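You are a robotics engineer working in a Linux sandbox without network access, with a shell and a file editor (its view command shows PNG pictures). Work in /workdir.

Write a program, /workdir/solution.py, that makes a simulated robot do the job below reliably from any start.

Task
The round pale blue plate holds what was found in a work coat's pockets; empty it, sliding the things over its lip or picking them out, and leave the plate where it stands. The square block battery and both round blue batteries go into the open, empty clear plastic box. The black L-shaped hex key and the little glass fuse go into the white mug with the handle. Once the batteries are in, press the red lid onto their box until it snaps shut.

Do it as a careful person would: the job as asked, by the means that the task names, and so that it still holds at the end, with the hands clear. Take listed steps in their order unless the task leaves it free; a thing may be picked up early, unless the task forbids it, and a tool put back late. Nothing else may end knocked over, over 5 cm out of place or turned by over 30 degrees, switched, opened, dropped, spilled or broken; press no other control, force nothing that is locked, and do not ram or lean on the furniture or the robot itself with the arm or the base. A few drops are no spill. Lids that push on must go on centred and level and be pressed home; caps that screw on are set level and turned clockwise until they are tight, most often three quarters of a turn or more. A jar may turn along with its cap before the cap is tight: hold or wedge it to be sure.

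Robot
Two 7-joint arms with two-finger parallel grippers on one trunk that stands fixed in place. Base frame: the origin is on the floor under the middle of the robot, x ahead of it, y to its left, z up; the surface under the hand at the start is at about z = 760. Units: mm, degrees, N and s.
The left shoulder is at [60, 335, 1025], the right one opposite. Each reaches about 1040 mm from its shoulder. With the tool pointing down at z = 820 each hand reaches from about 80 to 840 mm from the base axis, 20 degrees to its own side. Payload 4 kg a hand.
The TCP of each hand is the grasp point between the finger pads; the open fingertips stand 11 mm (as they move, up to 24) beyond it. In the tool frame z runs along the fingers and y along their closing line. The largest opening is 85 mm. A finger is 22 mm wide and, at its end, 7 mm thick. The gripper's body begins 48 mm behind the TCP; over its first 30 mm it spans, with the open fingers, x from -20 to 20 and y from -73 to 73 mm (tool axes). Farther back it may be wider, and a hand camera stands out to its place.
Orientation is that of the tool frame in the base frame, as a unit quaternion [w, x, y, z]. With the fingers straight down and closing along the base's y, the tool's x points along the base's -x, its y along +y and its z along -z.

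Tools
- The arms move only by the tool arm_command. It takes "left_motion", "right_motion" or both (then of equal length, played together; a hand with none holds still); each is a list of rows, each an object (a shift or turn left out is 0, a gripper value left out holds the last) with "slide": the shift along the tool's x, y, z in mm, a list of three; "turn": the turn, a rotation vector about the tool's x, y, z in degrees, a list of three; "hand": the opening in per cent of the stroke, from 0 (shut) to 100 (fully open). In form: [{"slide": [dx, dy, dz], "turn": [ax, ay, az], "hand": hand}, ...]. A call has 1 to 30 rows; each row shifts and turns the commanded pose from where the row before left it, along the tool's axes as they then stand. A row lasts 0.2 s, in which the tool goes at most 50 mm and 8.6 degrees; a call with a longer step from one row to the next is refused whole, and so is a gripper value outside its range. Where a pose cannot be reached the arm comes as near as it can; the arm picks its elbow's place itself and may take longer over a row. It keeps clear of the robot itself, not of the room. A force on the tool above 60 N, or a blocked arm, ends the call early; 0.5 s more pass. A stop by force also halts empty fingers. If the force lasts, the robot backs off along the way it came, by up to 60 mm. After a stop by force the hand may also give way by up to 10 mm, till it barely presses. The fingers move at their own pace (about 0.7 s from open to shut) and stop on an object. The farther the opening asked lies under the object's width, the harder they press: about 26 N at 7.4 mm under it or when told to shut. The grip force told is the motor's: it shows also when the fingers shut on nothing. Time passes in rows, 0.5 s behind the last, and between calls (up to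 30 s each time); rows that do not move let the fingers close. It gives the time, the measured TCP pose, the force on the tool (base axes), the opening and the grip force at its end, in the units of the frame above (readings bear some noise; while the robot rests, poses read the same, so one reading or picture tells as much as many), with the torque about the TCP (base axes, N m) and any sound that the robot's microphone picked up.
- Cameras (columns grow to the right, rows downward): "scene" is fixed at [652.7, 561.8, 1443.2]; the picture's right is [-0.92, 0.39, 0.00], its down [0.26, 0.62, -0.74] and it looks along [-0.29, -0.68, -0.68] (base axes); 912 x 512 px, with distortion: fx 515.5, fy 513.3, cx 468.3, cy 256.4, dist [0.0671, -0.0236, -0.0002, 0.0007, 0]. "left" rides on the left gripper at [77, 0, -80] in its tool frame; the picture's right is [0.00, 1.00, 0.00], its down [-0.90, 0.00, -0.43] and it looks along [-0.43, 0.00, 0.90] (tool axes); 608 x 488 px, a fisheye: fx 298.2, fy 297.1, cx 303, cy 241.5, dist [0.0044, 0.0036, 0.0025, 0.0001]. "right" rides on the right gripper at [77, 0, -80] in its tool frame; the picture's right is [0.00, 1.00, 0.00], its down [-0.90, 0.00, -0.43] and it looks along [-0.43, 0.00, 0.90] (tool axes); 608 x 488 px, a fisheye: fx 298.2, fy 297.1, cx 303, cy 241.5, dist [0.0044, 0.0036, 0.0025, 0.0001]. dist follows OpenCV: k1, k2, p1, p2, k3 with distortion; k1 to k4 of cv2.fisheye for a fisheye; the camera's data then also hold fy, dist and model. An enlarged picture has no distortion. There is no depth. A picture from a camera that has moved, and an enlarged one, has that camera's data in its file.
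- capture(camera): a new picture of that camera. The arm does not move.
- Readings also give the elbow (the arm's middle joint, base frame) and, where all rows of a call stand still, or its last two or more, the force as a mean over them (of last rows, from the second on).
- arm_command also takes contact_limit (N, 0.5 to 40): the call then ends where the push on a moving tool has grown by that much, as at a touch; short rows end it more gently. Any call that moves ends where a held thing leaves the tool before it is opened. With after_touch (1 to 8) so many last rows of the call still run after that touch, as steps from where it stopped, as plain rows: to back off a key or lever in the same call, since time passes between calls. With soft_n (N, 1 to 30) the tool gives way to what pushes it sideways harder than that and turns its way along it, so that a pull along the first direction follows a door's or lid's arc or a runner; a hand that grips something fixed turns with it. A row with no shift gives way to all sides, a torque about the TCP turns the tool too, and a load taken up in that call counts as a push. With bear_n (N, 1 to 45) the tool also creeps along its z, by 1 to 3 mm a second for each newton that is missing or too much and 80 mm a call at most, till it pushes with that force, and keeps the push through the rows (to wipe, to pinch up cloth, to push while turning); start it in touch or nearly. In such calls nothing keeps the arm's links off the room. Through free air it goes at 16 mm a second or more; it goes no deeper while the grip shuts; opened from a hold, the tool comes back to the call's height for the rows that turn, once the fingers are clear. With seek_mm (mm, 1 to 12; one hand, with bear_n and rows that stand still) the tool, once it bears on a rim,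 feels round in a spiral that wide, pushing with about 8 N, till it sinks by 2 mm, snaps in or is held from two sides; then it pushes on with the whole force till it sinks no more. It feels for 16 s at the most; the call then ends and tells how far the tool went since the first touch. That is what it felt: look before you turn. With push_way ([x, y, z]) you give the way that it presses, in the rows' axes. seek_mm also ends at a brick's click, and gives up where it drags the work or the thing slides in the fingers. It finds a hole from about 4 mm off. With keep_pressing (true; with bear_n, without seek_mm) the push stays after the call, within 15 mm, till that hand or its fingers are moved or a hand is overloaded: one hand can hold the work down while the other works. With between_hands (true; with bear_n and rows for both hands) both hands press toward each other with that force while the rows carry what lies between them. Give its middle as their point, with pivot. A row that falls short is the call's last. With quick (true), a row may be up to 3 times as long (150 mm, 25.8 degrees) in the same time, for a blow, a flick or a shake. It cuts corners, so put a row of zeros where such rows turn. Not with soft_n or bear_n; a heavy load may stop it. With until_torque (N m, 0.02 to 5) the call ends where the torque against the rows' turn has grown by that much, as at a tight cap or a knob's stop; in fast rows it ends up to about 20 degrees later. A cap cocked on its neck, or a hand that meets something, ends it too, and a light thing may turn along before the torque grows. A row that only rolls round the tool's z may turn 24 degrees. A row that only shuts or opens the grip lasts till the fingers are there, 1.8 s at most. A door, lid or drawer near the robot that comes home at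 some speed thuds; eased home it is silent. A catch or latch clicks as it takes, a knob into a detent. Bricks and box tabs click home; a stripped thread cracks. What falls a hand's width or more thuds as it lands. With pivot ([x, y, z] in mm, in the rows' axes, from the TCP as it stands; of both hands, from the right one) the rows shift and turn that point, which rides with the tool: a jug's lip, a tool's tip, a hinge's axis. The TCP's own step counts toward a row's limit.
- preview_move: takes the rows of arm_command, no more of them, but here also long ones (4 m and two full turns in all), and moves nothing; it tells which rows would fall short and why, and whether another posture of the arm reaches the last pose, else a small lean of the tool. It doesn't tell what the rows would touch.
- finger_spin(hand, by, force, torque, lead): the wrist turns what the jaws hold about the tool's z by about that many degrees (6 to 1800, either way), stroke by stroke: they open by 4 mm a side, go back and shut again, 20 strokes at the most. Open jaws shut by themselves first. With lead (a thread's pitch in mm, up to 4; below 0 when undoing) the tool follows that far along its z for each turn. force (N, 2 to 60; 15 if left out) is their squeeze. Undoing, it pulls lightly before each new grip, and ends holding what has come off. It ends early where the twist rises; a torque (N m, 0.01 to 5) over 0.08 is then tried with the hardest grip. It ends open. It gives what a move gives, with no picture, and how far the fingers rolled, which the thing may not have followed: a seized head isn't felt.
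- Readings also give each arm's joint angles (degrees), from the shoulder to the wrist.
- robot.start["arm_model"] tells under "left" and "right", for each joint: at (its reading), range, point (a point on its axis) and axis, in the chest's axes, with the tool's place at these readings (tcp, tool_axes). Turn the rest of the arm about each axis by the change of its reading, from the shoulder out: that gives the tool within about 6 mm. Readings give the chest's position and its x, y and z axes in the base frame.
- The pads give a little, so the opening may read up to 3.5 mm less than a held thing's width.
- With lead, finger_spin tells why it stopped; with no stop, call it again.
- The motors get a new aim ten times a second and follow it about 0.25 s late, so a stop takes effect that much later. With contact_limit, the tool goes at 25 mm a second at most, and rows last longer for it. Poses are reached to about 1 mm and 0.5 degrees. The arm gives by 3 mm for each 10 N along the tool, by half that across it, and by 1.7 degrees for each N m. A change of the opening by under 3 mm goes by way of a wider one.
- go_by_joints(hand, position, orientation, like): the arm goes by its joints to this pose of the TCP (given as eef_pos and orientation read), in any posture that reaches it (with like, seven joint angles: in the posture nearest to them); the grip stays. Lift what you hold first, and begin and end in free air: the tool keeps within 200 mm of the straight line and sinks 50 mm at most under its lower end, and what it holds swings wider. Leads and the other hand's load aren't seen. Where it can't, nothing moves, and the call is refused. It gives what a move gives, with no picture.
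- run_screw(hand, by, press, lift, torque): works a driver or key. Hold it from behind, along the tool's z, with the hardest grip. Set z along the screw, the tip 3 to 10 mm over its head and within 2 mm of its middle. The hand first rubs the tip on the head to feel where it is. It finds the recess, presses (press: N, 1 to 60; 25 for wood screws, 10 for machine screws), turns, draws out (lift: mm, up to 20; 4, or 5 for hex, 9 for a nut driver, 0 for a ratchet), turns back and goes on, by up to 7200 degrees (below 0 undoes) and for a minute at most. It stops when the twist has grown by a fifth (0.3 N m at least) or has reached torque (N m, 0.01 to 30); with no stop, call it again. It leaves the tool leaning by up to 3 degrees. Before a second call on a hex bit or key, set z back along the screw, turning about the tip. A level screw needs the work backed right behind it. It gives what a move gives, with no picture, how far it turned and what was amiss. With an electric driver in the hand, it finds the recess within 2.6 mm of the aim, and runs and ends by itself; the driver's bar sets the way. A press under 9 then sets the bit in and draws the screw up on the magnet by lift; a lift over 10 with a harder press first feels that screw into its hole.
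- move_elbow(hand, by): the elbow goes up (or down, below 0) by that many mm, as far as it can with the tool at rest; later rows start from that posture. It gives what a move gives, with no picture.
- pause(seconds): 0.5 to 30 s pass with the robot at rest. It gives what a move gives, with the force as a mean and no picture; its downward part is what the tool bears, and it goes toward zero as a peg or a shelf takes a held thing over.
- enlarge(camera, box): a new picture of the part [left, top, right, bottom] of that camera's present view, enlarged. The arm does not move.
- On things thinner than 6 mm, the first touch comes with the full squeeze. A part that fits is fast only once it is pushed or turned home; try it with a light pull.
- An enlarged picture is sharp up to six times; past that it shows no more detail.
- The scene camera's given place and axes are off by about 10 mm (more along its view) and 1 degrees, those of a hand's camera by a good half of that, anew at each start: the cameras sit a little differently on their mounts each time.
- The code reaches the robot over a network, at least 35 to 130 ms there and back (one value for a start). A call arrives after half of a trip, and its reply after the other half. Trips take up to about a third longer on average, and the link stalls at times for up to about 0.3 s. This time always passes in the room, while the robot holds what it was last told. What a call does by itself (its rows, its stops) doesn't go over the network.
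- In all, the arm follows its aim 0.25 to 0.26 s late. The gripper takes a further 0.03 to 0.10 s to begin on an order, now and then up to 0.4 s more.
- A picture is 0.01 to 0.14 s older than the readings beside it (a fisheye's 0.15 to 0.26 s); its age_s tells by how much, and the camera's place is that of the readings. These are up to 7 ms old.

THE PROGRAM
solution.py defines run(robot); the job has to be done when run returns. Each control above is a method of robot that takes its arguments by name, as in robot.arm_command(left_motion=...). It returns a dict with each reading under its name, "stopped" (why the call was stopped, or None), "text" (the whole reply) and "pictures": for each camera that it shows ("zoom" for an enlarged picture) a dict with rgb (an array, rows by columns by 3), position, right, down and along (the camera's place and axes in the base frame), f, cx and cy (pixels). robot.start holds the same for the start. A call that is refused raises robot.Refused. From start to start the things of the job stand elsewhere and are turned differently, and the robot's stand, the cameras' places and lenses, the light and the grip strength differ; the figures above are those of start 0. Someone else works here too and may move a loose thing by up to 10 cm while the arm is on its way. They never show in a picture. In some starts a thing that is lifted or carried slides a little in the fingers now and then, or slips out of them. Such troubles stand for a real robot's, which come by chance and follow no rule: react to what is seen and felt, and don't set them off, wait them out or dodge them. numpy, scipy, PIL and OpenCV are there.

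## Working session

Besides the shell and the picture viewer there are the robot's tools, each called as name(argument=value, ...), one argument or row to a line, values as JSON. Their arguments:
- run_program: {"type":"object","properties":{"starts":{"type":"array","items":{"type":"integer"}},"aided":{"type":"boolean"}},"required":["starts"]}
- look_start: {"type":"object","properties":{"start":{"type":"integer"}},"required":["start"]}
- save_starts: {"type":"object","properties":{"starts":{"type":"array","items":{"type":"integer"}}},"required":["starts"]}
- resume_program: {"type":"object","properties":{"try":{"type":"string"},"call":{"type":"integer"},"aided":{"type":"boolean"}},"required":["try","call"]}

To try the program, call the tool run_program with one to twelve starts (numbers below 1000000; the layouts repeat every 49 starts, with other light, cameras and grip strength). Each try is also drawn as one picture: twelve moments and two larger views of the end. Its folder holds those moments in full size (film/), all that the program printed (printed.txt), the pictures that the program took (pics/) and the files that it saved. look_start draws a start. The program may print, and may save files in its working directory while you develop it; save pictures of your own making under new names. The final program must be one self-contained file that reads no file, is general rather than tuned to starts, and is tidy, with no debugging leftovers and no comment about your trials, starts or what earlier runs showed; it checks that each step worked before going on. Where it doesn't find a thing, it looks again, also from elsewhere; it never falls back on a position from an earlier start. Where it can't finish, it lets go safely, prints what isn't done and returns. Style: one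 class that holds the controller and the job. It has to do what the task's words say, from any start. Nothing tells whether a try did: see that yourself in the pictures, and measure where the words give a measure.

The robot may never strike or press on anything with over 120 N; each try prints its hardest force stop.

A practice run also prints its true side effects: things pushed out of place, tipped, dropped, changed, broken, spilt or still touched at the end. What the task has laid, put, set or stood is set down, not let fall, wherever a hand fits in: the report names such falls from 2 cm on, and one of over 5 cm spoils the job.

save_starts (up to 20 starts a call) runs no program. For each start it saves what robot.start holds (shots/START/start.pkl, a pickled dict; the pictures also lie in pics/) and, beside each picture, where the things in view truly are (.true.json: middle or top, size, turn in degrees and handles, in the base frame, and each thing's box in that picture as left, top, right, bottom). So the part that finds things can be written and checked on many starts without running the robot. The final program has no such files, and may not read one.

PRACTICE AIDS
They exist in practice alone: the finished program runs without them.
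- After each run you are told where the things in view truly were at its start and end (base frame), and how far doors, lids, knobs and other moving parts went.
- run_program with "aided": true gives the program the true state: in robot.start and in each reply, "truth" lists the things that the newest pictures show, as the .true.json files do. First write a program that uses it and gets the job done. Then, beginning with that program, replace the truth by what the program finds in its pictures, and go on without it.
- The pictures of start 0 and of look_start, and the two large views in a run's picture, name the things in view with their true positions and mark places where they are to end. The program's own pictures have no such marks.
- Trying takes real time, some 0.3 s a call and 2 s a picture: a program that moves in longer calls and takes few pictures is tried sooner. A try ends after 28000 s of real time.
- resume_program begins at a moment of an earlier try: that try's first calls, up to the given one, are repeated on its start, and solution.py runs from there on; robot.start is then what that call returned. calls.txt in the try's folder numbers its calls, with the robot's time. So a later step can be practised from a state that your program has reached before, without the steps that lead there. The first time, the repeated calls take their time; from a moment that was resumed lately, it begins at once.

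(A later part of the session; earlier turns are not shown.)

run_program(
  starts=[2990,2993,2998,3001,3005,3009,3012,3014,3018,3022,3025,3027],
  aided=true,
)

```text
start 2990: the program ran to its end; ended at 428 s after 281 calls; force stops 0; side effects: none; picture: runs/042_start2990/film.png
truly, at the start (base frame, mm): block battery middle [379.0, -53.0, 788.0], turned -90.0 degrees; food box middle [440.0, 290.0, 797.0], turned -90.0 degrees; aa battery middle [328.0, 6.0, 771.0], turned -94.0 degrees; aa battery middle [297.0, -32.0, 772.0], turned -88.0 degrees; glass fuse middle [389.0, 17.0, 767.0], turned -90.0 degrees; mug middle [261.0, -233.0, 807.0], turned 27.0 degrees; hex key middle [351.0, -20.0, 767.0], turned 0.0 degrees; lid middle [560.0, -100.0, 778.0], turned -90.0 degrees; plate middle [347.0, -18.0, 774.0], turned -90.0 degrees; kitchen scale tare button middle [484.0, -345.0, 779.0], slid to -0.0 (shut 0.0, open 2.0); extension lead coupler middle [482.0, 29.0, 768.0], turned -57.0 degrees; kitchen scale middle [570.0, -290.0, 769.0], turned -90.0 degrees; tweezer leaf middle [290.0, 311.0, 767.0], turned to 3.2 degrees (shut 3.0, open 0.0); bent tweezers middle [295.0, 319.0, 763.0], turned 41.0 degrees; old toothbrush middle [248.0, 251.0, 771.0], turned -79.0 degrees; black extension lead middle [401.0, 122.0, 765.0]
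truly, at the end (base frame, mm): food box middle [442.0, 290.0, 796.0], turned -90.0 degrees; mug middle [261.0, -233.0, 807.0], turned 27.0 degrees; hex key middle [234.0, -248.0, 809.0], turned 64.0 degrees; lid middle [442.0, 290.0, 826.0], turned -90.0 degrees; kitchen scale tare button middle [484.0, -345.0, 779.0], slid to -0.0 (shut 0.0, open 2.0); flex bracket middle [336.0, 388.0, 770.0], turned -90.0 degrees; used cotton swab middle [409.0, 437.0, 765.0], turned -69.0 degrees; silicone repair mat middle [368.0, 428.0, 763.0], turned -90.0 degrees; opened phone middle [307.0, 397.0, 767.0], turned -90.0 degrees; sensor ribbon middle [311.0, 453.0, 775.0]; screen flex cable middle [294.0, 378.0, 770.0], turned -90.0 degrees; board flex cable middle [293.0, 399.0, 770.0], turned -90.0 degrees; syringe middle [423.0, 477.0, 771.0], turned -4.0 degrees; phone battery middle [295.0, 397.0, 768.0], turned -90.0 degrees; syringe plunger middle [424.0, 511.0, 774.0], slid to -0.0 (shut 0.0, open 42.0); used cotton swab middle [370.0, 498.0, 765.0], turned 147.0 degrees
truly, parts that move: kitchen scale tare button slides from 0 (shut) to 2 (open) mm: -0 at the start, -0 to -0 on the way, -0 at the end; tweezer leaf turns from 3 (shut) to 0 (open) degrees: 3.2 at the start, 3.2 to 3.2 on the way, 3.2 at the end; screwdriver swivel cap turns from 0 (shut) to 360 (open) degrees: 0 at the start, 0 to 0 on the way, 0 at the end; syringe plunger slides from 0 (shut) to 42 (open) mm: -0 at the start, -0 to -0 on the way, -0 at the end
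Done.

start 2993: the program ran to its end; ended at 416 s after 274 calls; force stops 0; side effects: none; picture: runs/042_start2993/film.png
truly, at the start (base frame, mm): block battery middle [529.0, -3.0, 788.0], turned -90.0 degrees; food box middle [590.0, 340.0, 797.0], turned -90.0 degrees; aa battery middle [478.0, 56.0, 771.0], turned -94.0 degrees; aa battery middle [447.0, 18.0, 772.0], turned -88.0 degrees; glass fuse middle [539.0, 67.0, 767.0], turned -90.0 degrees; mug middle [405.0, -309.0, 807.0], turned 91.0 degrees; hex key middle [501.0, 30.0, 767.0], turned 0.0 degrees; cross bit middle [374.0, 292.0, 775.0], turned 10.0 degrees; precision screwdriver middle [377.0, 234.0, 772.0], turned 10.0 degrees; brown wire middle [379.0, -31.0, 762.0]; white wire middle [372.0, -38.0, 762.0]; plate middle [497.0, 32.0, 774.0], turned -90.0 degrees; old toothbrush middle [398.0, 301.0, 771.0], turned -79.0 degrees; red wire tangle middle [358.0, -32.0, 762.0], turned -89.0 degrees; screwdriver swivel cap middle [380.0, 167.0, 769.0], turned to 0.0 degrees (shut 0.0, open 360.0); thin black cable middle [423.0, 150.0, 763.0]
truly, at the end (base frame, mm): food box middle [590.0, 340.0, 796.0], turned -90.0 degrees; glass fuse middle [400.0, -337.0, 770.0], turned -97.0 degrees; mug middle [405.0, -309.0, 807.0], turned 91.0 degrees; hex key middle [397.0, -336.0, 810.0], turned 72.0 degrees; charging port plate middle [397.0, 432.0, 769.0], turned -90.0 degrees; tweezer leaf middle [440.0, 361.0, 767.0], turned to 3.2 degrees (shut 3.0, open 0.0); screen flex cable middle [444.0, 428.0, 770.0], turned -90.0 degrees; old toothbrush middle [398.0, 301.0, 771.0], turned -79.0 degrees; bent tweezers middle [445.0, 369.0, 763.0], turned 41.0 degrees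; cross bit middle [374.0, 292.0, 775.0], turned 10.0 degrees; speaker module middle [394.0, 447.0, 767.0], turned -90.0 degrees; board flex cable middle [443.0, 449.0, 770.0], turned -90.0 degrees; phone battery middle [445.0, 447.0, 768.0], turned -90.0 degrees; lid middle [590.0, 340.0, 826.0], turned -90.0 degrees; flex bracket middle [486.0, 438.0, 770.0], turned -90.0 degrees; opened phone middle [457.0, 447.0, 767.0], turned -90.0 degrees
truly, parts that move: screwdriver swivel cap turns from 0 (shut) to 360 (open) degrees: 0 at the start, 0 to 0 on the way, 0 at the end; kitchen scale tare button slides from 0 (shut) to 2 (open) mm: -0 at the start, -0 to -0 on the way, -0 at the end; tweezer leaf turns from 3 (shut) to 0 (open) degrees: 3.2 at the start, 3.2 to 3.2 on the way, 3.2 at the end
Done.

start 2998: the program ran to its end; ended at 433 s after 269 calls; force stops 0; side effects: none; picture: runs/042_start2998/film.png
truly, at the start (base frame, mm): block battery middle [379.0, -53.0, 788.0], turned -90.0 degrees; food box middle [440.0, 290.0, 797.0], turned -90.0 degrees; aa battery middle [328.0, 6.0, 771.0], turned -94.0 degrees; aa battery middle [297.0, -32.0, 772.0], turned -88.0 degrees; glass fuse middle [389.0, 17.0, 767.0], turned -90.0 degrees; mug middle [360.0, -251.0, 807.0], turned -173.0 degrees; hex key middle [351.0, -20.0, 767.0], turned 0.0 degrees; spudger middle [564.0, 362.0, 762.0], turned -81.0 degrees; flex bracket middle [336.0, 388.0, 770.0], turned -90.0 degrees; used cotton swab middle [409.0, 437.0, 765.0], turned -69.0 degrees; battery bracket middle [339.0, 421.0, 770.0], turned -90.0 degrees; silicone repair mat middle [368.0, 428.0, 763.0], turned -90.0 degrees; tweezer leaf middle [290.0, 311.0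, 767.0], turned to 3.2 degrees (shut 3.0, open 0.0); opened phone middle [307.0, 397.0, 767.0], turned -90.0 degrees; bent tweezers middle [295.0, 319.0, 763.0], turned 41.0 degrees; screen flex cable middle [294.0, 378.0, 770.0], turned -90.0 degrees
truly, at the end (base frame, mm): food box middle [440.0, 290.0, 796.0], turned -90.0 degrees; aa battery middle [443.0, 310.0, 777.0], turned 0.0 degrees; aa battery middle [442.0, 264.0, 777.0], turned 0.0 degrees; glass fuse middle [371.0, -258.0, 770.0], turned -117.0 degrees; mug middle [360.0, -251.0, 807.0], turned -173.0 degrees; hex key middle [368.0, -257.0, 810.0], turned 69.0 degrees; lid middle [440.0, 290.0, 826.0], turned -90.0 degrees; kitchen scale tare button middle [484.0, -345.0, 779.0], slid to -0.0 (shut 0.0, open 2.0); flex bracket middle [336.0, 388.0, 770.0], turned -90.0 degrees; battery bracket middle [339.0, 421.0, 770.0], turned -90.0 degrees; used cotton swab middle [409.0, 437.0, 765.0], turned -69.0 degrees; silicone repair mat middle [368.0, 428.0, 763.0], turned -90.0 degrees; opened phone middle [307.0, 397.0, 767.0], turned -90.0 degrees; sensor ribbon middle [311.0, 453.0, 775.0]; screen flex cable middle [294.0, 378.0, 770.0], turned -90.0 degrees; board flex cable middle [293.0, 399.0, 770.0], turned -90.0 degrees
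truly, parts that move: tweezer leaf turns from 3 (shut) to 0 (open) degrees: 3.2 at the start, 3.2 to 3.2 on the way, 3.2 at the end; kitchen scale tare button slides from 0 (shut) to 2 (open) mm: -0 at the start, -0 to -0 on the way, -0 at the end; screwdriver swivel cap turns from 0 (shut) to 360 (open) degrees: 0 at the start, 0 to 0 on the way, 0 at the end; syringe plunger slides from 0 (shut) to 42 (open) mm: -0 at the start, -0 to -0 on the way, -0 at the end
Done.

start 3001: the program ran to its end; ended at 413 s after 272 calls; force stops 0; side effects: none; picture: runs/042_start3001/film.png
truly, at the start (base frame, mm): block battery middle [579.0, -53.0, 788.0], turned -90.0 degrees; food box middle [655.0, 289.0, 797.0], turned -96.0 degrees; aa battery middle [528.0, 6.0, 771.0], turned -94.0 degrees; aa battery middle [497.0, -32.0, 772.0], turned -88.0 degrees; glass fuse middle [589.0, 17.0, 767.0], turned -90.0 degrees; mug middle [480.0, -341.0, 807.0], turned -19.0 degrees; hex key middle [551.0, -20.0, 767.0], turned 0.0 degrees; cross bit middle [424.0, 242.0, 775.0], turned 10.0 degrees; old toothbrush middle [448.0, 251.0, 771.0], turned -79.0 degrees; tweezer leaf middle [490.0, 311.0, 767.0], turned to 3.2 degrees (shut 3.0, open 0.0); bent tweezers middle [495.0, 319.0, 763.0], turned 41.0 degrees; precision screwdriver middle [427.0, 184.0, 772.0], turned 10.0 degrees; screen flex cable middle [494.0, 378.0, 770.0], turned -90.0 degrees; charging port plate middle [447.0, 382.0, 769.0], turned -90.0 degrees; board flex cable middle [493.0, 399.0, 770.0], turned -90.0 degrees; flex bracket middle [536.0, 388.0, 770.0], turned -90.0 degrees
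truly, at the end (base frame, mm): glass fuse middle [478.0, -343.0, 770.0], turned -90.0 degrees; mug middle [480.0, -341.0, 807.0], turned -18.0 degrees; hex key middle [454.0, -344.0, 811.0], turned 67.0 degrees; charging port plate middle [447.0, 382.0, 769.0], turned -90.0 degrees; speaker module middle [444.0, 397.0, 767.0], turned -90.0 degrees; screen flex cable middle [494.0, 378.0, 770.0], turned -90.0 degrees; board flex cable middle [493.0, 399.0, 770.0], turned -90.0 degrees; phone battery middle [495.0, 397.0, 768.0], turned -90.0 degrees; sensor ribbon middle [511.0, 453.0, 775.0]; tweezer leaf middle [490.0, 311.0, 767.0], turned to 3.2 degrees (shut 3.0, open 0.0); bent tweezers middle [495.0, 319.0, 763.0], turned 41.0 degrees; opened phone middle [507.0, 397.0, 767.0], turned -90.0 degrees; cross bit middle [424.0, 242.0, 775.0], turned 10.0 degrees; old toothbrush middle [448.0, 251.0, 771.0], turned -79.0 degrees; flex bracket middle [536.0, 388.0, 770.0], turned -90.0 degrees; battery bracket middle [539.0, 421.0, 770.0], turned -90.0 degrees
truly, parts that move: tweezer leaf turns from 3 (shut) to 0 (open) degrees: 3.2 at the start, 3.2 to 3.2 on the way, 3.2 at the end; kitchen scale tare button slides from 0 (shut) to 2 (open) mm: -0 at the start, -0 to -0 on the way, -0 at the end; screwdriver swivel cap turns from 0 (shut) to 360 (open) degrees: 0 at the start, 0 to 0 on the way, 0 at the end; syringe plunger slides from 0 (shut) to 42 (open) mm: -0 at the start, -0 to -0 on the way, -0 at the end
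Done.

start 3005: the program ran to its end; ended at 429 s after 281 calls; force stops 0; side effects: none; picture: runs/042_start3005/film.png
truly, at the start (base frame, mm): block battery middle [379.0, -53.0, 788.0], turned -90.0 degrees; food box middle [455.0, 296.0, 797.0], turned 171.0 degrees; aa battery middle [328.0, 8.0, 771.0], turned -94.0 degrees; aa battery middle [297.0, -32.0, 772.0], turned -88.0 degrees; glass fuse middle [389.0, 17.0, 767.0], turned -90.0 degrees; mug middle [333.0, -325.0, 807.0], turned 27.0 degrees; hex key middle [351.0, -20.0, 767.0], turned 0.0 degrees; lid middle [560.0, -100.0, 778.0], turned -90.0 degrees; plate middle [347.0, -18.0, 774.0], turned -90.0 degrees; extension lead coupler middle [482.0, 29.0, 768.0], turned -57.0 degrees; spudger middle [564.0, 362.0, 762.0], turned -81.0 degrees; flex bracket middle [336.0, 388.0, 770.0], turned -90.0 degrees; used cotton swab middle [409.0, 437.0, 765.0], turned -69.0 degrees; battery bracket middle [339.0, 421.0, 770.0], turned -90.0 degrees; silicone repair mat middle [368.0, 428.0, 763.0], turned -90.0 degrees; extension lead plug middle [523.0, 61.0, 768.0], turned -51.0 degrees
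truly, at the end (base frame, mm): food box middle [456.0, 296.0, 796.0], turned 171.0 degrees; glass fuse middle [308.0, -343.0, 770.0], turned -78.0 degrees; mug middle [333.0, -325.0, 807.0], turned 27.0 degrees; hex key middle [309.0, -343.0, 811.0], turned 74.0 degrees; lid middle [456.0, 296.0, 827.0], turned -9.0 degrees; kitchen scale tare button middle [484.0, -345.0, 779.0], slid to -0.0 (shut 0.0, open 2.0); flex bracket middle [336.0, 388.0, 770.0], turned -90.0 degrees; battery bracket middle [339.0, 421.0, 770.0], turned -90.0 degrees; used cotton swab middle [409.0, 437.0, 765.0], turned -69.0 degrees; silicone repair mat middle [368.0, 428.0, 763.0], turned -90.0 degrees; opened phone middle [307.0, 397.0, 767.0], turned -90.0 degrees; sensor ribbon middle [311.0, 453.0, 775.0]; screen flex cable middle [294.0, 378.0, 770.0], turned -90.0 degrees; board flex cable middle [293.0, 399.0, 770.0], turned -90.0 degrees; syringe middle [423.0, 477.0, 771.0], turned -4.0 degrees; phone battery middle [295.0, 397.0, 768.0], turned -90.0 degrees
truly, parts that move: kitchen scale tare button slides from 0 (shut) to 2 (open) mm: -0 at the start, -0 to -0 on the way, -0 at the end; tweezer leaf turns from 3 (shut) to 0 (open) degrees: 3.2 at the start, 3.2 to 3.2 on the way, 3.2 at the end; screwdriver swivel cap turns from 0 (shut) to 360 (open) degrees: 0 at the start, 0 to 0 on the way, 0 at the end; syringe plunger slides from 0 (shut) to 42 (open) mm: -0 at the start, -0 to -0 on the way, -0 at the end
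Done.

start 3009: the program ran to its end; ended at 419 s after 275 calls; force stops 0; side effects: none; picture: runs/042_start3009/film.png
truly, at the start (base frame, mm): block battery middle [379.0, -53.0, 788.0], turned -90.0 degrees; food box middle [465.0, 287.0, 797.0], turned 91.0 degrees; aa battery middle [328.0, 8.0, 771.0], turned -94.0 degrees; aa battery middle [297.0, -32.0, 772.0], turned -88.0 degrees; glass fuse middle [389.0, 17.0, 767.0], turned -90.0 degrees; mug middle [384.0, -290.0, 807.0], turned 98.0 degrees; hex key middle [351.0, -20.0, 767.0], turned 0.0 degrees; black extension lead middle [401.0, 122.0, 765.0]; tweezer leaf middle [290.0, 311.0, 767.0], turned to 3.2 degrees (shut 3.0, open 0.0); old toothbrush middle [248.0, 251.0, 771.0], turned -79.0 degrees; bent tweezers middle [295.0, 319.0, 763.0], turned 41.0 degrees; cross bit middle [224.0, 242.0, 775.0], turned 10.0 degrees; flex bracket middle [336.0, 388.0, 770.0], turned -90.0 degrees; precision screwdriver middle [227.0, 184.0, 772.0], turned 10.0 degrees; lid middle [560.0, -100.0, 778.0], turned -90.0 degrees; screen flex cable middle [294.0, 378.0, 770.0], turned -90.0 degrees
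truly, at the end (base frame, mm): glass fuse middle [386.0, -318.0, 770.0], turned -60.0 degrees; mug middle [384.0, -290.0, 807.0], turned 98.0 degrees; hex key middle [376.0, -316.0, 810.0], turned 73.0 degrees; lid middle [465.0, 288.0, 827.0], turned -89.0 degrees; kitchen scale tare button middle [484.0, -345.0, 779.0], slid to -0.0 (shut 0.0, open 2.0); flex bracket middle [336.0, 388.0, 770.0], turned -90.0 degrees; battery bracket middle [339.0, 421.0, 770.0], turned -90.0 degrees; used cotton swab middle [409.0, 437.0, 765.0], turned -69.0 degrees; silicone repair mat middle [368.0, 428.0, 763.0], turned -90.0 degrees; opened phone middle [307.0, 397.0, 767.0], turned -90.0 degrees; sensor ribbon middle [311.0, 453.0, 775.0]; screen flex cable middle [294.0, 378.0, 770.0], turned -90.0 degrees; board flex cable middle [293.0, 399.0, 770.0], turned -90.0 degrees; phone battery middle [295.0, 397.0, 768.0], turned -90.0 degrees; tweezer leaf middle [290.0, 311.0, 767.0], turned to 3.2 degrees (shut 3.0, open 0.0); bent tweezers middle [295.0, 319.0, 763.0], turned 41.0 degrees
truly, parts that move: tweezer leaf turns from 3 (shut) to 0 (open) degrees: 3.2 at the start, 3.2 to 3.2 on the way, 3.2 at the end; kitchen scale tare button slides from 0 (shut) to 2 (open) mm: -0 at the start, -0 to -0 on the way, -0 at the end; screwdriver swivel cap turns from 0 (shut) to 360 (open) degrees: 0 at the start, 0 to 0 on the way, 0 at the end
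Done.

start 3012: the program ran to its end; ended at 438 s after 277 calls; force stops 0; side effects: none; picture: runs/042_start3012/film.png
truly, at the start (base frame, mm): block battery middle [379.0, -53.0, 788.0], turned -90.0 degrees; food box middle [440.0, 290.0, 797.0], turned -90.0 degrees; aa battery middle [328.0, 6.0, 771.0], turned -94.0 degrees; aa battery middle [297.0, -32.0, 772.0], turned -88.0 degrees; glass fuse middle [389.0, 17.0, 767.0], turned -90.0 degrees; mug middle [377.0, -218.0, 807.0], turned 90.0 degrees; hex key middle [351.0, -20.0, 767.0], turned 0.0 degrees; tweezer leaf middle [290.0, 311.0, 767.0], turned to 3.2 degrees (shut 3.0, open 0.0); bent tweezers middle [295.0, 319.0, 763.0], turned 41.0 degrees; old toothbrush middle [248.0, 251.0, 771.0], turned -79.0 degrees; black extension lead middle [401.0, 122.0, 765.0]; flex bracket middle [336.0, 388.0, 770.0], turned -90.0 degrees; plate middle [347.0, -18.0, 774.0], turned -90.0 degrees; cross bit middle [224.0, 242.0, 775.0], turned 10.0 degrees; screen flex cable middle [293.0, 378.0, 770.0], turned -90.0 degrees; precision screwdriver middle [227.0, 184.0, 772.0], turned 10.0 degrees
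truly, at the end (base frame, mm): food box middle [440.0, 290.0, 796.0], turned -90.0 degrees; aa battery middle [448.0, 309.0, 777.0], turned 1.0 degrees; aa battery middle [446.0, 272.0, 777.0], turned 0.0 degrees; glass fuse middle [398.0, -240.0, 770.0], turned -88.0 degrees; mug middle [377.0, -218.0, 807.0], turned 90.0 degrees; hex key middle [364.0, -243.0, 810.0], turned 63.0 degrees; lid middle [440.0, 290.0, 826.0], turned -90.0 degrees; kitchen scale tare button middle [484.0, -345.0, 779.0], slid to -0.0 (shut 0.0, open 2.0); flex bracket middle [336.0, 388.0, 770.0], turned -90.0 degrees; battery bracket middle [338.0, 421.0, 770.0], turned -90.0 degrees; silicone repair mat middle [368.0, 428.0, 763.0], turned -90.0 degrees; opened phone middle [307.0, 397.0, 767.0], turned -90.0 degrees; sensor ribbon middle [311.0, 453.0, 775.0]; screen flex cable middle [293.0, 378.0, 770.0], turned -90.0 degrees; board flex cable middle [293.0, 399.0, 770.0], turned -90.0 degrees; phone battery middle [295.0, 397.0, 768.0], turned -90.0 degrees
truly, parts that move: tweezer leaf turns from 3 (shut) to 0 (open) degrees: 3.2 at the start, 3.2 to 3.2 on the way, 3.2 at the end; kitchen scale tare button slides from 0 (shut) to 2 (open) mm: -0 at the start, -0 to -0 on the way, -0 at the end; screwdriver swivel cap turns from 0 (shut) to 360 (open) degrees: 0 at the start, 0 to 0 on the way, 0 at the end
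Done.

start 3014: the program ran to its end; ended at 427 s after 282 calls; force stops 0; side effects: none; picture: runs/042_start3014/film.png
truly, at the start (base frame, mm): block battery middle [579.0, -53.0, 788.0], turned -90.0 degrees; food box middle [640.0, 290.0, 797.0], turned -90.0 degrees; aa battery middle [528.0, 6.0, 771.0], turned -94.0 degrees; aa battery middle [497.0, -32.0, 772.0], turned -88.0 degrees; glass fuse middle [589.0, 17.0, 767.0], turned -90.0 degrees; mug middle [470.0, -335.0, 807.0], turned -48.0 degrees; hex key middle [551.0, -20.0, 767.0], turned 0.0 degrees; white wire middle [422.0, -88.0, 762.0]; red wire tangle middle [408.0, -82.0, 762.0], turned -89.0 degrees; brown wire middle [429.0, -81.0, 762.0]; cross bit middle [424.0, 242.0, 775.0], turned 10.0 degrees; old toothbrush middle [448.0, 251.0, 771.0], turned -79.0 degrees; precision screwdriver middle [427.0, 184.0, 772.0], turned 10.0 degrees; plate middle [547.0, -18.0, 774.0], turned -90.0 degrees; screwdriver swivel cap middle [430.0, 117.0, 769.0], turned to 0.0 degrees (shut 0.0, open 360.0); tweezer leaf middle [490.0, 311.0, 767.0], turned to 3.2 degrees (shut 3.0, open 0.0)
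truly, at the end (base frame, mm): food box middle [641.0, 290.0, 796.0], turned -90.0 degrees; glass fuse middle [448.0, -330.0, 770.0], turned -75.0 degrees; mug middle [470.0, -335.0, 807.0], turned -48.0 degrees; hex key middle [447.0, -331.0, 810.0], turned 71.0 degrees; charging port plate middle [447.0, 382.0, 769.0], turned -90.0 degrees; speaker module middle [444.0, 397.0, 767.0], turned -90.0 degrees; screen flex cable middle [494.0, 378.0, 770.0], turned -90.0 degrees; board flex cable middle [493.0, 399.0, 770.0], turned -90.0 degrees; phone battery middle [495.0, 397.0, 768.0], turned -90.0 degrees; sensor ribbon middle [511.0, 453.0, 775.0]; tweezer leaf middle [490.0, 311.0, 767.0], turned to 3.2 degrees (shut 3.0, open 0.0); bent tweezers middle [495.0, 319.0, 763.0], turned 41.0 degrees; opened phone middle [507.0, 397.0, 767.0], turned -90.0 degrees; cross bit middle [424.0, 242.0, 775.0], turned 10.0 degrees; old toothbrush middle [448.0, 251.0, 771.0], turned -79.0 degrees; flex bracket middle [536.0, 388.0, 770.0], turned -90.0 degrees
truly, parts that move: screwdriver swivel cap turns from 0 (shut) to 360 (open) degrees: 0 at the start, 0 to 0 on the way, 0 at the end; tweezer leaf turns from 3 (shut) to 0 (open) degrees: 3.2 at the start, 3.2 to 3.2 on the way, 3.2 at the end; kitchen scale tare button slides from 0 (shut) to 2 (open) mm: -0 at the start, -0 to -0 on the way, -0 at the end; syringe plunger slides from 0 (shut) to 42 (open) mm: -0 at the start, -0 to -0 on the way, -0 at the end
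Done.

start 3018: the program ran to its end; ended at 433 s after 284 calls; force stops 0; side effects: none; picture: runs/042_start3018/film.png
truly, at the start (base frame, mm): block battery middle [579.0, -53.0, 788.0], turned -90.0 degrees; food box middle [640.0, 290.0, 797.0], turned -90.0 degrees; aa battery middle [528.0, 6.0, 771.0], turned -94.0 degrees; aa battery middle [497.0, -32.0, 772.0], turned -88.0 degrees; glass fuse middle [589.0, 17.0, 767.0], turned -90.0 degrees; mug middle [515.0, -336.0, 807.0], turned -49.0 degrees; hex key middle [551.0, -20.0, 767.0], turned 0.0 degrees; white wire middle [422.0, -88.0, 762.0]; brown wire middle [429.0, -81.0, 762.0]; red wire tangle middle [408.0, -82.0, 762.0], turned -89.0 degrees; plate middle [547.0, -18.0, 774.0], turned -90.0 degrees; precision screwdriver middle [427.0, 184.0, 772.0], turned 10.0 degrees; cross bit middle [424.0, 242.0, 775.0], turned 10.0 degrees; screwdriver swivel cap middle [430.0, 117.0, 769.0], turned to 0.0 degrees (shut 0.0, open 360.0); old toothbrush middle [448.0, 251.0, 771.0], turned -79.0 degrees; thin black cable middle [473.0, 100.0, 763.0]
truly, at the end (base frame, mm): glass fuse middle [501.0, -334.0, 770.0], turned -82.0 degrees; mug middle [515.0, -336.0, 807.0], turned -49.0 degrees; hex key middle [491.0, -330.0, 810.0], turned 69.0 degrees; charging port plate middle [447.0, 382.0, 769.0], turned -90.0 degrees; speaker module middle [444.0, 397.0, 767.0], turned -90.0 degrees; screen flex cable middle [494.0, 378.0, 770.0], turned -90.0 degrees; board flex cable middle [493.0, 399.0, 770.0], turned -90.0 degrees; phone battery middle [495.0, 397.0, 768.0], turned -90.0 degrees; sensor ribbon middle [511.0, 453.0, 775.0]; tweezer leaf middle [490.0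, 311.0, 767.0], turned to 3.2 degrees (shut 3.0, open 0.0); bent tweezers middle [495.0, 319.0, 763.0], turned 41.0 degrees; opened phone middle [507.0, 397.0, 767.0], turned -90.0 degrees; cross bit middle [424.0, 242.0, 775.0], turned 10.0 degrees; old toothbrush middle [448.0, 251.0, 771.0], turned -79.0 degrees; flex bracket middle [536.0, 388.0, 770.0], turned -90.0 degrees; battery bracket middle [539.0, 421.0, 770.0], turned -90.0 degrees
truly, parts that move: screwdriver swivel cap turns from 0 (shut) to 360 (open) degrees: 0 at the start, 0 to 0 on the way, 0 at the end; tweezer leaf turns from 3 (shut) to 0 (open) degrees: 3.2 at the start, 3.2 to 3.2 on the way, 3.2 at the end; kitchen scale tare button slides from 0 (shut) to 2 (open) mm: -0 at the start, -0 to -0 on the way, -0 at the end
Done.

start 3022: the program ran to its end; ended at 427 s after 269 calls; force stops 0; side effects: none; picture: runs/042_start3022/film.png
truly, at the start (base frame, mm): block battery middle [379.0, -53.0, 788.0], turned -90.0 degrees; food box middle [440.0, 290.0, 797.0], turned -90.0 degrees; aa battery middle [328.0, 6.0, 771.0], turned -94.0 degrees; aa battery middle [297.0, -32.0, 772.0], turned -88.0 degrees; glass fuse middle [389.0, 17.0, 767.0], turned -90.0 degrees; mug middle [272.0, -233.0, 807.0], turned -53.0 degrees; hex key middle [351.0, -20.0, 767.0], turned 0.0 degrees; tweezer leaf middle [290.0, 311.0, 767.0], turned to 3.2 degrees (shut 3.0, open 0.0); bent tweezers middle [295.0, 319.0, 763.0], turned 41.0 degrees; old toothbrush middle [248.0, 251.0, 771.0], turned -79.0 degrees; flex bracket middle [336.0, 388.0, 770.0], turned -90.0 degrees; screen flex cable middle [294.0, 378.0, 770.0], turned -90.0 degrees; plate middle [347.0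, -18.0, 774.0], turned -90.0 degrees; black extension lead middle [401.0, 122.0, 765.0]; opened phone middle [307.0, 397.0, 767.0], turned -90.0 degrees; board flex cable middle [293.0, 399.0, 770.0], turned -90.0 degrees
truly, at the end (base frame, mm): food box middle [440.0, 290.0, 796.0], turned -90.0 degrees; mug middle [272.0, -233.0, 807.0], turned -53.0 degrees; hex key middle [250.0, -228.0, 811.0], turned 73.0 degrees; lid middle [440.0, 290.0, 826.0], turned -90.0 degrees; kitchen scale tare button middle [484.0, -345.0, 779.0], slid to -0.0 (shut 0.0, open 2.0); flex bracket middle [336.0, 388.0, 770.0], turned -90.0 degrees; silicone repair mat middle [368.0, 428.0, 763.0], turned -90.0 degrees; opened phone middle [307.0, 397.0, 767.0], turned -90.0 degrees; sensor ribbon middle [311.0, 453.0, 775.0]; screen flex cable middle [294.0, 378.0, 770.0], turned -90.0 degrees; board flex cable middle [293.0, 399.0, 770.0], turned -90.0 degrees; syringe middle [423.0, 477.0, 771.0], turned -4.0 degrees; phone battery middle [295.0, 397.0, 768.0], turned -90.0 degrees; syringe plunger middle [424.0, 511.0, 774.0], slid to -0.0 (shut 0.0, open 42.0); used cotton swab middle [370.0, 498.0, 765.0], turned 147.0 degrees; tweezer leaf middle [290.0, 311.0, 767.0], turned to 3.2 degrees (shut 3.0, open 0.0)
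truly, parts that move: tweezer leaf turns from 3 (shut) to 0 (open) degrees: 3.2 at the start, 3.2 to 3.2 on the way, 3.2 at the end; kitchen scale tare button slides from 0 (shut) to 2 (open) mm: -0 at the start, -0 to -0 on the way, -0 at the end; screwdriver swivel cap turns from 0 (shut) to 360 (open) degrees: 0 at the start, 0 to 0 on the way, 0 at the end; syringe plunger slides from 0 (shut) to 42 (open) mm: -0 at the start, -0 to -0 on the way, -0 at the end
Done.

start 3025: the program ran to its end; ended at 451 s after 273 calls; force stops 0; side effects: none; picture: runs/042_start3025/film.png
truly, at the start (base frame, mm): block battery middle [379.0, -53.0, 788.0], turned -90.0 degrees; food box middle [440.0, 290.0, 797.0], turned -90.0 degrees; aa battery middle [328.0, 6.0, 771.0], turned -94.0 degrees; aa battery middle [297.0, -32.0, 772.0], turned -88.0 degrees; glass fuse middle [389.0, 17.0, 767.0], turned -90.0 degrees; mug middle [261.0, -264.0, 807.0], turned -10.0 degrees; hex key middle [351.0, -20.0, 767.0], turned 0.0 degrees; flex bracket middle [336.0, 388.0, 770.0], turned -90.0 degrees; used cotton swab middle [409.0, 437.0, 765.0], turned -69.0 degrees; lid middle [560.0, -100.0, 778.0], turned -90.0 degrees; spudger middle [564.0, 362.0, 762.0], turned -81.0 degrees; battery bracket middle [338.0, 421.0, 770.0], turned -90.0 degrees; silicone repair mat middle [368.0, 428.0, 763.0], turned -90.0 degrees; tweezer leaf middle [290.0, 311.0, 767.0], turned to 3.2 degrees (shut 3.0, open 0.0); opened phone middle [307.0, 397.0, 767.0], turned -90.0 degrees; screen flex cable middle [293.0, 378.0, 770.0], turned -90.0 degrees
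truly, at the end (base frame, mm): food box middle [441.0, 290.0, 796.0], turned -90.0 degrees; aa battery middle [442.0, 311.0, 777.0], turned 0.0 degrees; aa battery middle [444.0, 270.0, 777.0], turned 0.0 degrees; glass fuse middle [230.0, -255.0, 770.0], turned 162.0 degrees; mug middle [261.0, -264.0, 807.0], turned -10.0 degrees; hex key middle [233.0, -268.0, 810.0], turned 64.0 degrees; lid middle [441.0, 290.0, 826.0], turned -90.0 degrees; kitchen scale tare button middle [484.0, -345.0, 779.0], slid to -0.0 (shut 0.0, open 2.0); flex bracket middle [336.0, 388.0, 770.0], turned -90.0 degrees; battery bracket middle [338.0, 421.0, 770.0], turned -90.0 degrees; used cotton swab middle [409.0, 437.0, 765.0], turned -69.0 degrees; silicone repair mat middle [368.0, 428.0, 763.0], turned -90.0 degrees; opened phone middle [307.0, 397.0, 767.0], turned -90.0 degrees; sensor ribbon middle [311.0, 453.0, 775.0]; screen flex cable middle [293.0, 378.0, 770.0], turned -90.0 degrees; board flex cable middle [293.0, 399.0, 770.0], turned -90.0 degrees
truly, parts that move: tweezer leaf turns from 3 (shut) to 0 (open) degrees: 3.2 at the start, 3.2 to 3.2 on the way, 3.2 at the end; kitchen scale tare button slides from 0 (shut) to 2 (open) mm: -0 at the start, -0 to -0 on the way, -0 at the end; screwdriver swivel cap turns from 0 (shut) to 360 (open) degrees: 0 at the start, 0 to 0 on the way, 0 at the end; syringe plunger slides from 0 (shut) to 42 (open) mm: -0 at the start, -0 to -0 on the way, -0 at the end
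Done.

start 3027: the program ran to its end; ended at 417 s after 276 calls; force stops 0; side effects: none; picture: runs/042_start3027/film.png
truly, at the start (base frame, mm): block battery middle [378.0, -103.0, 788.0], turned -90.0 degrees; food box middle [440.0, 240.0, 797.0], turned -90.0 degrees; aa battery middle [328.0, -44.0, 771.0], turned -94.0 degrees; aa battery middle [297.0, -82.0, 772.0], turned -88.0 degrees; glass fuse middle [389.0, -33.0, 767.0], turned -90.0 degrees; mug middle [343.0, -376.0, 807.0], turned 11.0 degrees; hex key middle [351.0, -70.0, 767.0], turned 0.0 degrees; lid middle [560.0, -150.0, 778.0], turned -90.0 degrees; plate middle [347.0, -68.0, 774.0], turned -90.0 degrees; black extension lead middle [401.0, 72.0, 765.0]; precision screwdriver middle [227.0, 134.0, 772.0], turned 10.0 degrees; thin black cable middle [273.0, 50.0, 763.0]; extension lead coupler middle [482.0, -21.0, 768.0], turned -57.0 degrees; screwdriver swivel cap middle [230.0, 67.0, 769.0], turned to 0.0 degrees (shut 0.0, open 360.0); cross bit middle [224.0, 192.0, 775.0], turned 10.0 degrees; old toothbrush middle [248.0, 201.0, 771.0], turned -79.0 degrees
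truly, at the end (base frame, mm): food box middle [441.0, 239.0, 796.0], turned -90.0 degrees; aa battery middle [445.0, 226.0, 777.0], turned -1.0 degrees; glass fuse middle [325.0, -391.0, 770.0], turned -93.0 degrees; mug middle [343.0, -376.0, 807.0], turned 12.0 degrees; hex key middle [317.0, -388.0, 810.0], turned 71.0 degrees; lid middle [441.0, 239.0, 826.0], turned -90.0 degrees; kitchen scale tare button middle [484.0, -395.0, 779.0], slid to -0.0 (shut 0.0, open 2.0); used cotton swab middle [409.0, 387.0, 765.0], turned -69.0 degrees; battery bracket middle [339.0, 371.0, 770.0], turned -90.0 degrees; silicone repair mat middle [368.0, 378.0, 763.0], turned -90.0 degrees; sensor ribbon middle [311.0, 403.0, 775.0]; flex bracket middle [336.0, 338.0, 770.0], turned -90.0 degrees; used cotton swab middle [370.0, 448.0, 765.0], turned 147.0 degrees; opened phone middle [307.0, 347.0, 767.0], turned -90.0 degrees; board flex cable middle [293.0, 349.0, 770.0], turned -90.0 degrees; phone battery middle [295.0, 347.0, 768.0], turned -90.0 degrees
truly, parts that move: screwdriver swivel cap turns from 0 (shut) to 360 (open) degrees: 0 at the start, 0 to 0 on the way, 0 at the end; tweezer leaf turns from 3 (shut) to 0 (open) degrees: 3.2 at the start, 3.2 to 3.2 on the way, 3.2 at the end; kitchen scale tare button slides from 0 (shut) to 2 (open) mm: -0 at the start, -0 to -0 on the way, -0 at the end; syringe plunger slides from 0 (shut) to 42 (open) mm: -0 at the start, -0 to -0 on the way, -0 at the end
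Done.
```

```bash
cd /workdir; grep '^!' runs/042_*/log.txt | cut -c1-220; echo; grep -h 'arrived' runs/042_*/log.txt | awk '{print $3,$4,$6,$8}' | paste - - - - - ; grep -h "key in hand" runs/042_*/log.txt; for d in runs/042_*; do echo $d $(grep -c 'heard.*snap' $d/log.txt) $(grep 'heard' $d/log.txt | grep -v snap | sed 's/.*heard/heard/' | tr '\n' ';'); done
```

```text
look_down<arrived [438.7 915.5] 0	look_down<arrived [393.9 895. [180	20_arrived_l box [440.3 826.2]	cell True 456, 0.0}	look_down<arrived [426.8 917.1] 0
look_down<arrived [394.4 895.4] 20	25_arrived_l box [440. 826.2]	cell True 812, 0.0}	look_down<arrived [439.4 915. [-180	look_down<arrived [396. 896.2] 20
30_arrived_l box [440. 826.1]	block True 1604, 0.0}	35_arrived_r mug [ -240.7	fuse True 1604, np.int64(161)}	41_arrived_r mug [ -241.1
key True 1604, np.int64(631)}	look_down<arrived [587.8 915. [180	look_down<arrived [544.5 894.6] 20	20_arrived_l box [589.6 826.1]	cell True 424, 0.0}
look_down<arrived [577.7 915.7] 0	look_down<arrived [544.2 895.4] 20	25_arrived_l box [589.8 826.2]	cell True 880, 0.0}	look_down<arrived [587.7 915.1] 0
look_down<arrived [544.7 892.9] 20	30_arrived_l box [589.7 826.3]	block True 1636, 0.0}	35_arrived_r mug [ -327.8	fuse True 1636, np.int64(245)}
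41_arrived_r mug [ -327.5	key True 1636, np.int64(579)}	look_down<arrived [437.9 915.2] 0	look_down<arrived [392.8 895.4] 20	20_arrived_l box [439.5 826.
cell True 420, 0.0}	look_down<arrived [427.5 913.9] 0	look_down<arrived [393.4 895. [180	25_arrived_l box [439.3 826.1]	cell True 896, 0.0}
look_down<arrived [439.5 915.4] 0	look_down<arrived [394.3 894.2] 20	30_arrived_l box [439.4 826.	block True 1604, 0.0}	35_arrived_r mug [ -250.6
fuse True 1604, np.int64(186)}	41_arrived_r mug [ -250.8	key True 1604, np.int64(617)}	look_down<arrived [657.4 915.4] 0	look_down<arrived [610.3 894.7] 20
20_arrived_l box [654.7 826.1]	cell True 464, 0.0}	look_down<arrived [638.8 915.5] 0	look_down<arrived [610. 895.2] 20	25_arrived_l box [654.8 826.1]
cell True 940, 0.0}	look_down<arrived [651.9 915.4] 0	look_down<arrived [609.7 894.5] 20	30_arrived_l box [654.6 825.9]	block True 1616, 0.0}
35_arrived_r mug [ -335.8	fuse True 1616, np.int64(345)}	41_arrived_r mug [ -336.6	key True 1616, np.int64(562)}	look_down<arrived [435.1 914.2] 0
look_down<arrived [463.4 896.3] 20	20_arrived_l box [455.2 827.1]	cell True 444, 0.0}	look_down<arrived [478.7 916.3] 0	look_down<arrived [461.2 896. [81
25_arrived_l box [455.2 827.1]	cell True 860, 0.0}	look_down<arrived [417.2 914.9] 0	look_down<arrived [462.7 895.9] 20	30_arrived_l box [455.1 827.
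block True 1696, 0.0}	35_arrived_r mug [ -333.4	fuse True 1696, np.int64(159)}	41_arrived_r mug [ -333.9	key True 1696, np.int64(572)}
look_down<arrived [465.1 915. [-179	look_down<arrived [419. 895.3] 20	20_arrived_l box [464.3 825.9]	cell True 440, 0.0}	look_down<arrived [450.3 912.7] 0
look_down<arrived [419.5 893.9] 20	25_arrived_l box [464.4 825.9]	cell True 892, 0.0}	look_down<arrived [462.8 914.4] 0	look_down<arrived [418.2 895. [-180
30_arrived_l box [464.1 825.8]	block True 1480, 0.0}	35_arrived_r mug [ -308.1	fuse True 1480, np.int64(178)}	41_arrived_r mug [ -308.4
key True 1480, np.int64(451)}	look_down<arrived [444. 914.7] 0	look_down<arrived [395.2 895.4] 20	20_arrived_l box [440.2 827.	cell True 420, 0.0}
look_down<arrived [427.3 915.7] 0	look_down<arrived [395.8 894.9] 20	25_arrived_l box [440. 826.8]	cell True 780, 0.0}	look_down<arrived [441.3 914.8] 0
look_down<arrived [394.7 895.2] 20	30_arrived_l box [440.3 827.	block True 1496, 0.0}	35_arrived_r mug [ -236.4	fuse True 1496, np.int64(225)}
41_arrived_r mug [ -236.3	key True 1496, np.int64(452)}	look_down<arrived [637.9 915.1] 0	look_down<arrived [593.7 896.2] 20	20_arrived_l box [639. 826.5]
cell True 440, 0.0}	look_down<arrived [625.7 915.5] 0	look_down<arrived [593.6 894.3] 20	25_arrived_l box [639.2 826.6]	cell True 908, 0.0}
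look_down<arrived [637.7 915.2] 0	look_down<arrived [596.1 895.8] 20	30_arrived_l box [638.9 826.6]	block True 1560, 0.0}	35_arrived_r mug [ -323.2
fuse True 1560, np.int64(272)}	41_arrived_r mug [ -323.4	key True 1560, np.int64(478)}	look_down<arrived [637.6 913.1] 0	look_down<arrived [595. 894.7] 20
20_arrived_l box [639.8 826.	cell True 500, 0.0}	look_down<arrived [623.6 915.2] 0	look_down<arrived [594.8 895.6] 20	25_arrived_l box [639.6 826.1]
cell True 896, 0.0}	look_down<arrived [642.8 915.5] 0	look_down<arrived [596. 893.4] 20	30_arrived_l box [639.5 826.2]	block True 1636, 0.0}
35_arrived_r mug [ -322.	fuse True 1636, np.int64(151)}	41_arrived_r mug [ -322.	key True 1636, np.int64(393)}	look_down<arrived [439.7 915.8] 0
look_down<arrived [394.3 895.2] 20	20_arrived_l box [439.8 826.6]	cell True 440, 0.0}	look_down<arrived [426.2 915.3] 0	look_down<arrived [395.1 895.5] 20
25_arrived_l box [439.8 826.4]	cell True 928, 0.0}	look_down<arrived [394.4 895.7] 20	30_arrived_l box [440. 826.5]	block True 1540, 0.0}
35_arrived_r mug [ -219.5	fuse True 1540, np.int64(217)}	41_arrived_r mug [ -219.7	key True 1540, np.int64(644)}	look_down<arrived [438.8 914.5] 0
look_down<arrived [393.2 895.2] 20	20_arrived_l box [439. 826.6]	cell True 432, 0.0}	look_down<arrived [426.6 914. [-180	look_down<arrived [393.5 895.7] 20
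25_arrived_l box [439.1 826.4]	cell True 904, 0.0}	look_down<arrived [441.6 914.1] 0	look_down<arrived [394.6 894.7] 20	30_arrived_l box [439.2 826.5]
block True 1592, 0.0}	35_arrived_r mug [ -261.3	fuse True 1592, np.int64(283)}	41_arrived_r mug [ -261.5	key True 1592, np.int64(600)}
look_down<arrived [440.1 916.2] 0	look_down<arrived [394.8 894.7] 20	20_arrived_l box [439.8 827.	cell True 416, 0.0}	look_down<arrived [427.1 914.6] 0
look_down<arrived [394.8 896.6] 20	25_arrived_l box [439.8 826.9]	cell True 688, 0.0}	look_down<arrived [439.5 913.9] 0	look_down<arrived [395.5 894.8] 20
30_arrived_l box [439.8 827.1]	block True 1360, 0.0}	35_arrived_r mug [ -379.1	fuse True 1360, np.int64(242)}	41_arrived_r mug [ -379.1
key True 1360, np.int64(524)}				
# key in hand 896.0 988.0 75 [892.0, 986.0]
# key in hand 895.0 987.0 75 [894.0, 987.0]
# key in hand 900.0 991.0 75 [896.0, 989.0]
# key in hand 895.0 986.0 76 [890.0, 984.0]
# key in hand 901.0 990.0 75 [892.0, 985.0]
# key in hand 896.0 987.0 74 [891.0, 984.0]
# key in hand 897.0 989.0 75 [896.0, 989.0]
# key in hand 896.0 987.0 75 [891.0, 985.0]
# key in hand 902.0 991.0 75 [893.0, 986.0]
# key in hand 898.0 989.0 75 [894.0, 987.0]
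# key in hand 894.0 985.0 74 [891.0, 984.0]
# key in hand 897.0 987.0 74 [890.0, 983.0]
runs/042_start2990 1
runs/042_start2993 1
runs/042_start2998 1
runs/042_start3001 1
runs/042_start3005 1
runs/042_start3009 1
runs/042_start3012 1
runs/042_start3014 1
runs/042_start3018 1
runs/042_start3022 1
runs/042_start3025 1
runs/042_start3027 1
```

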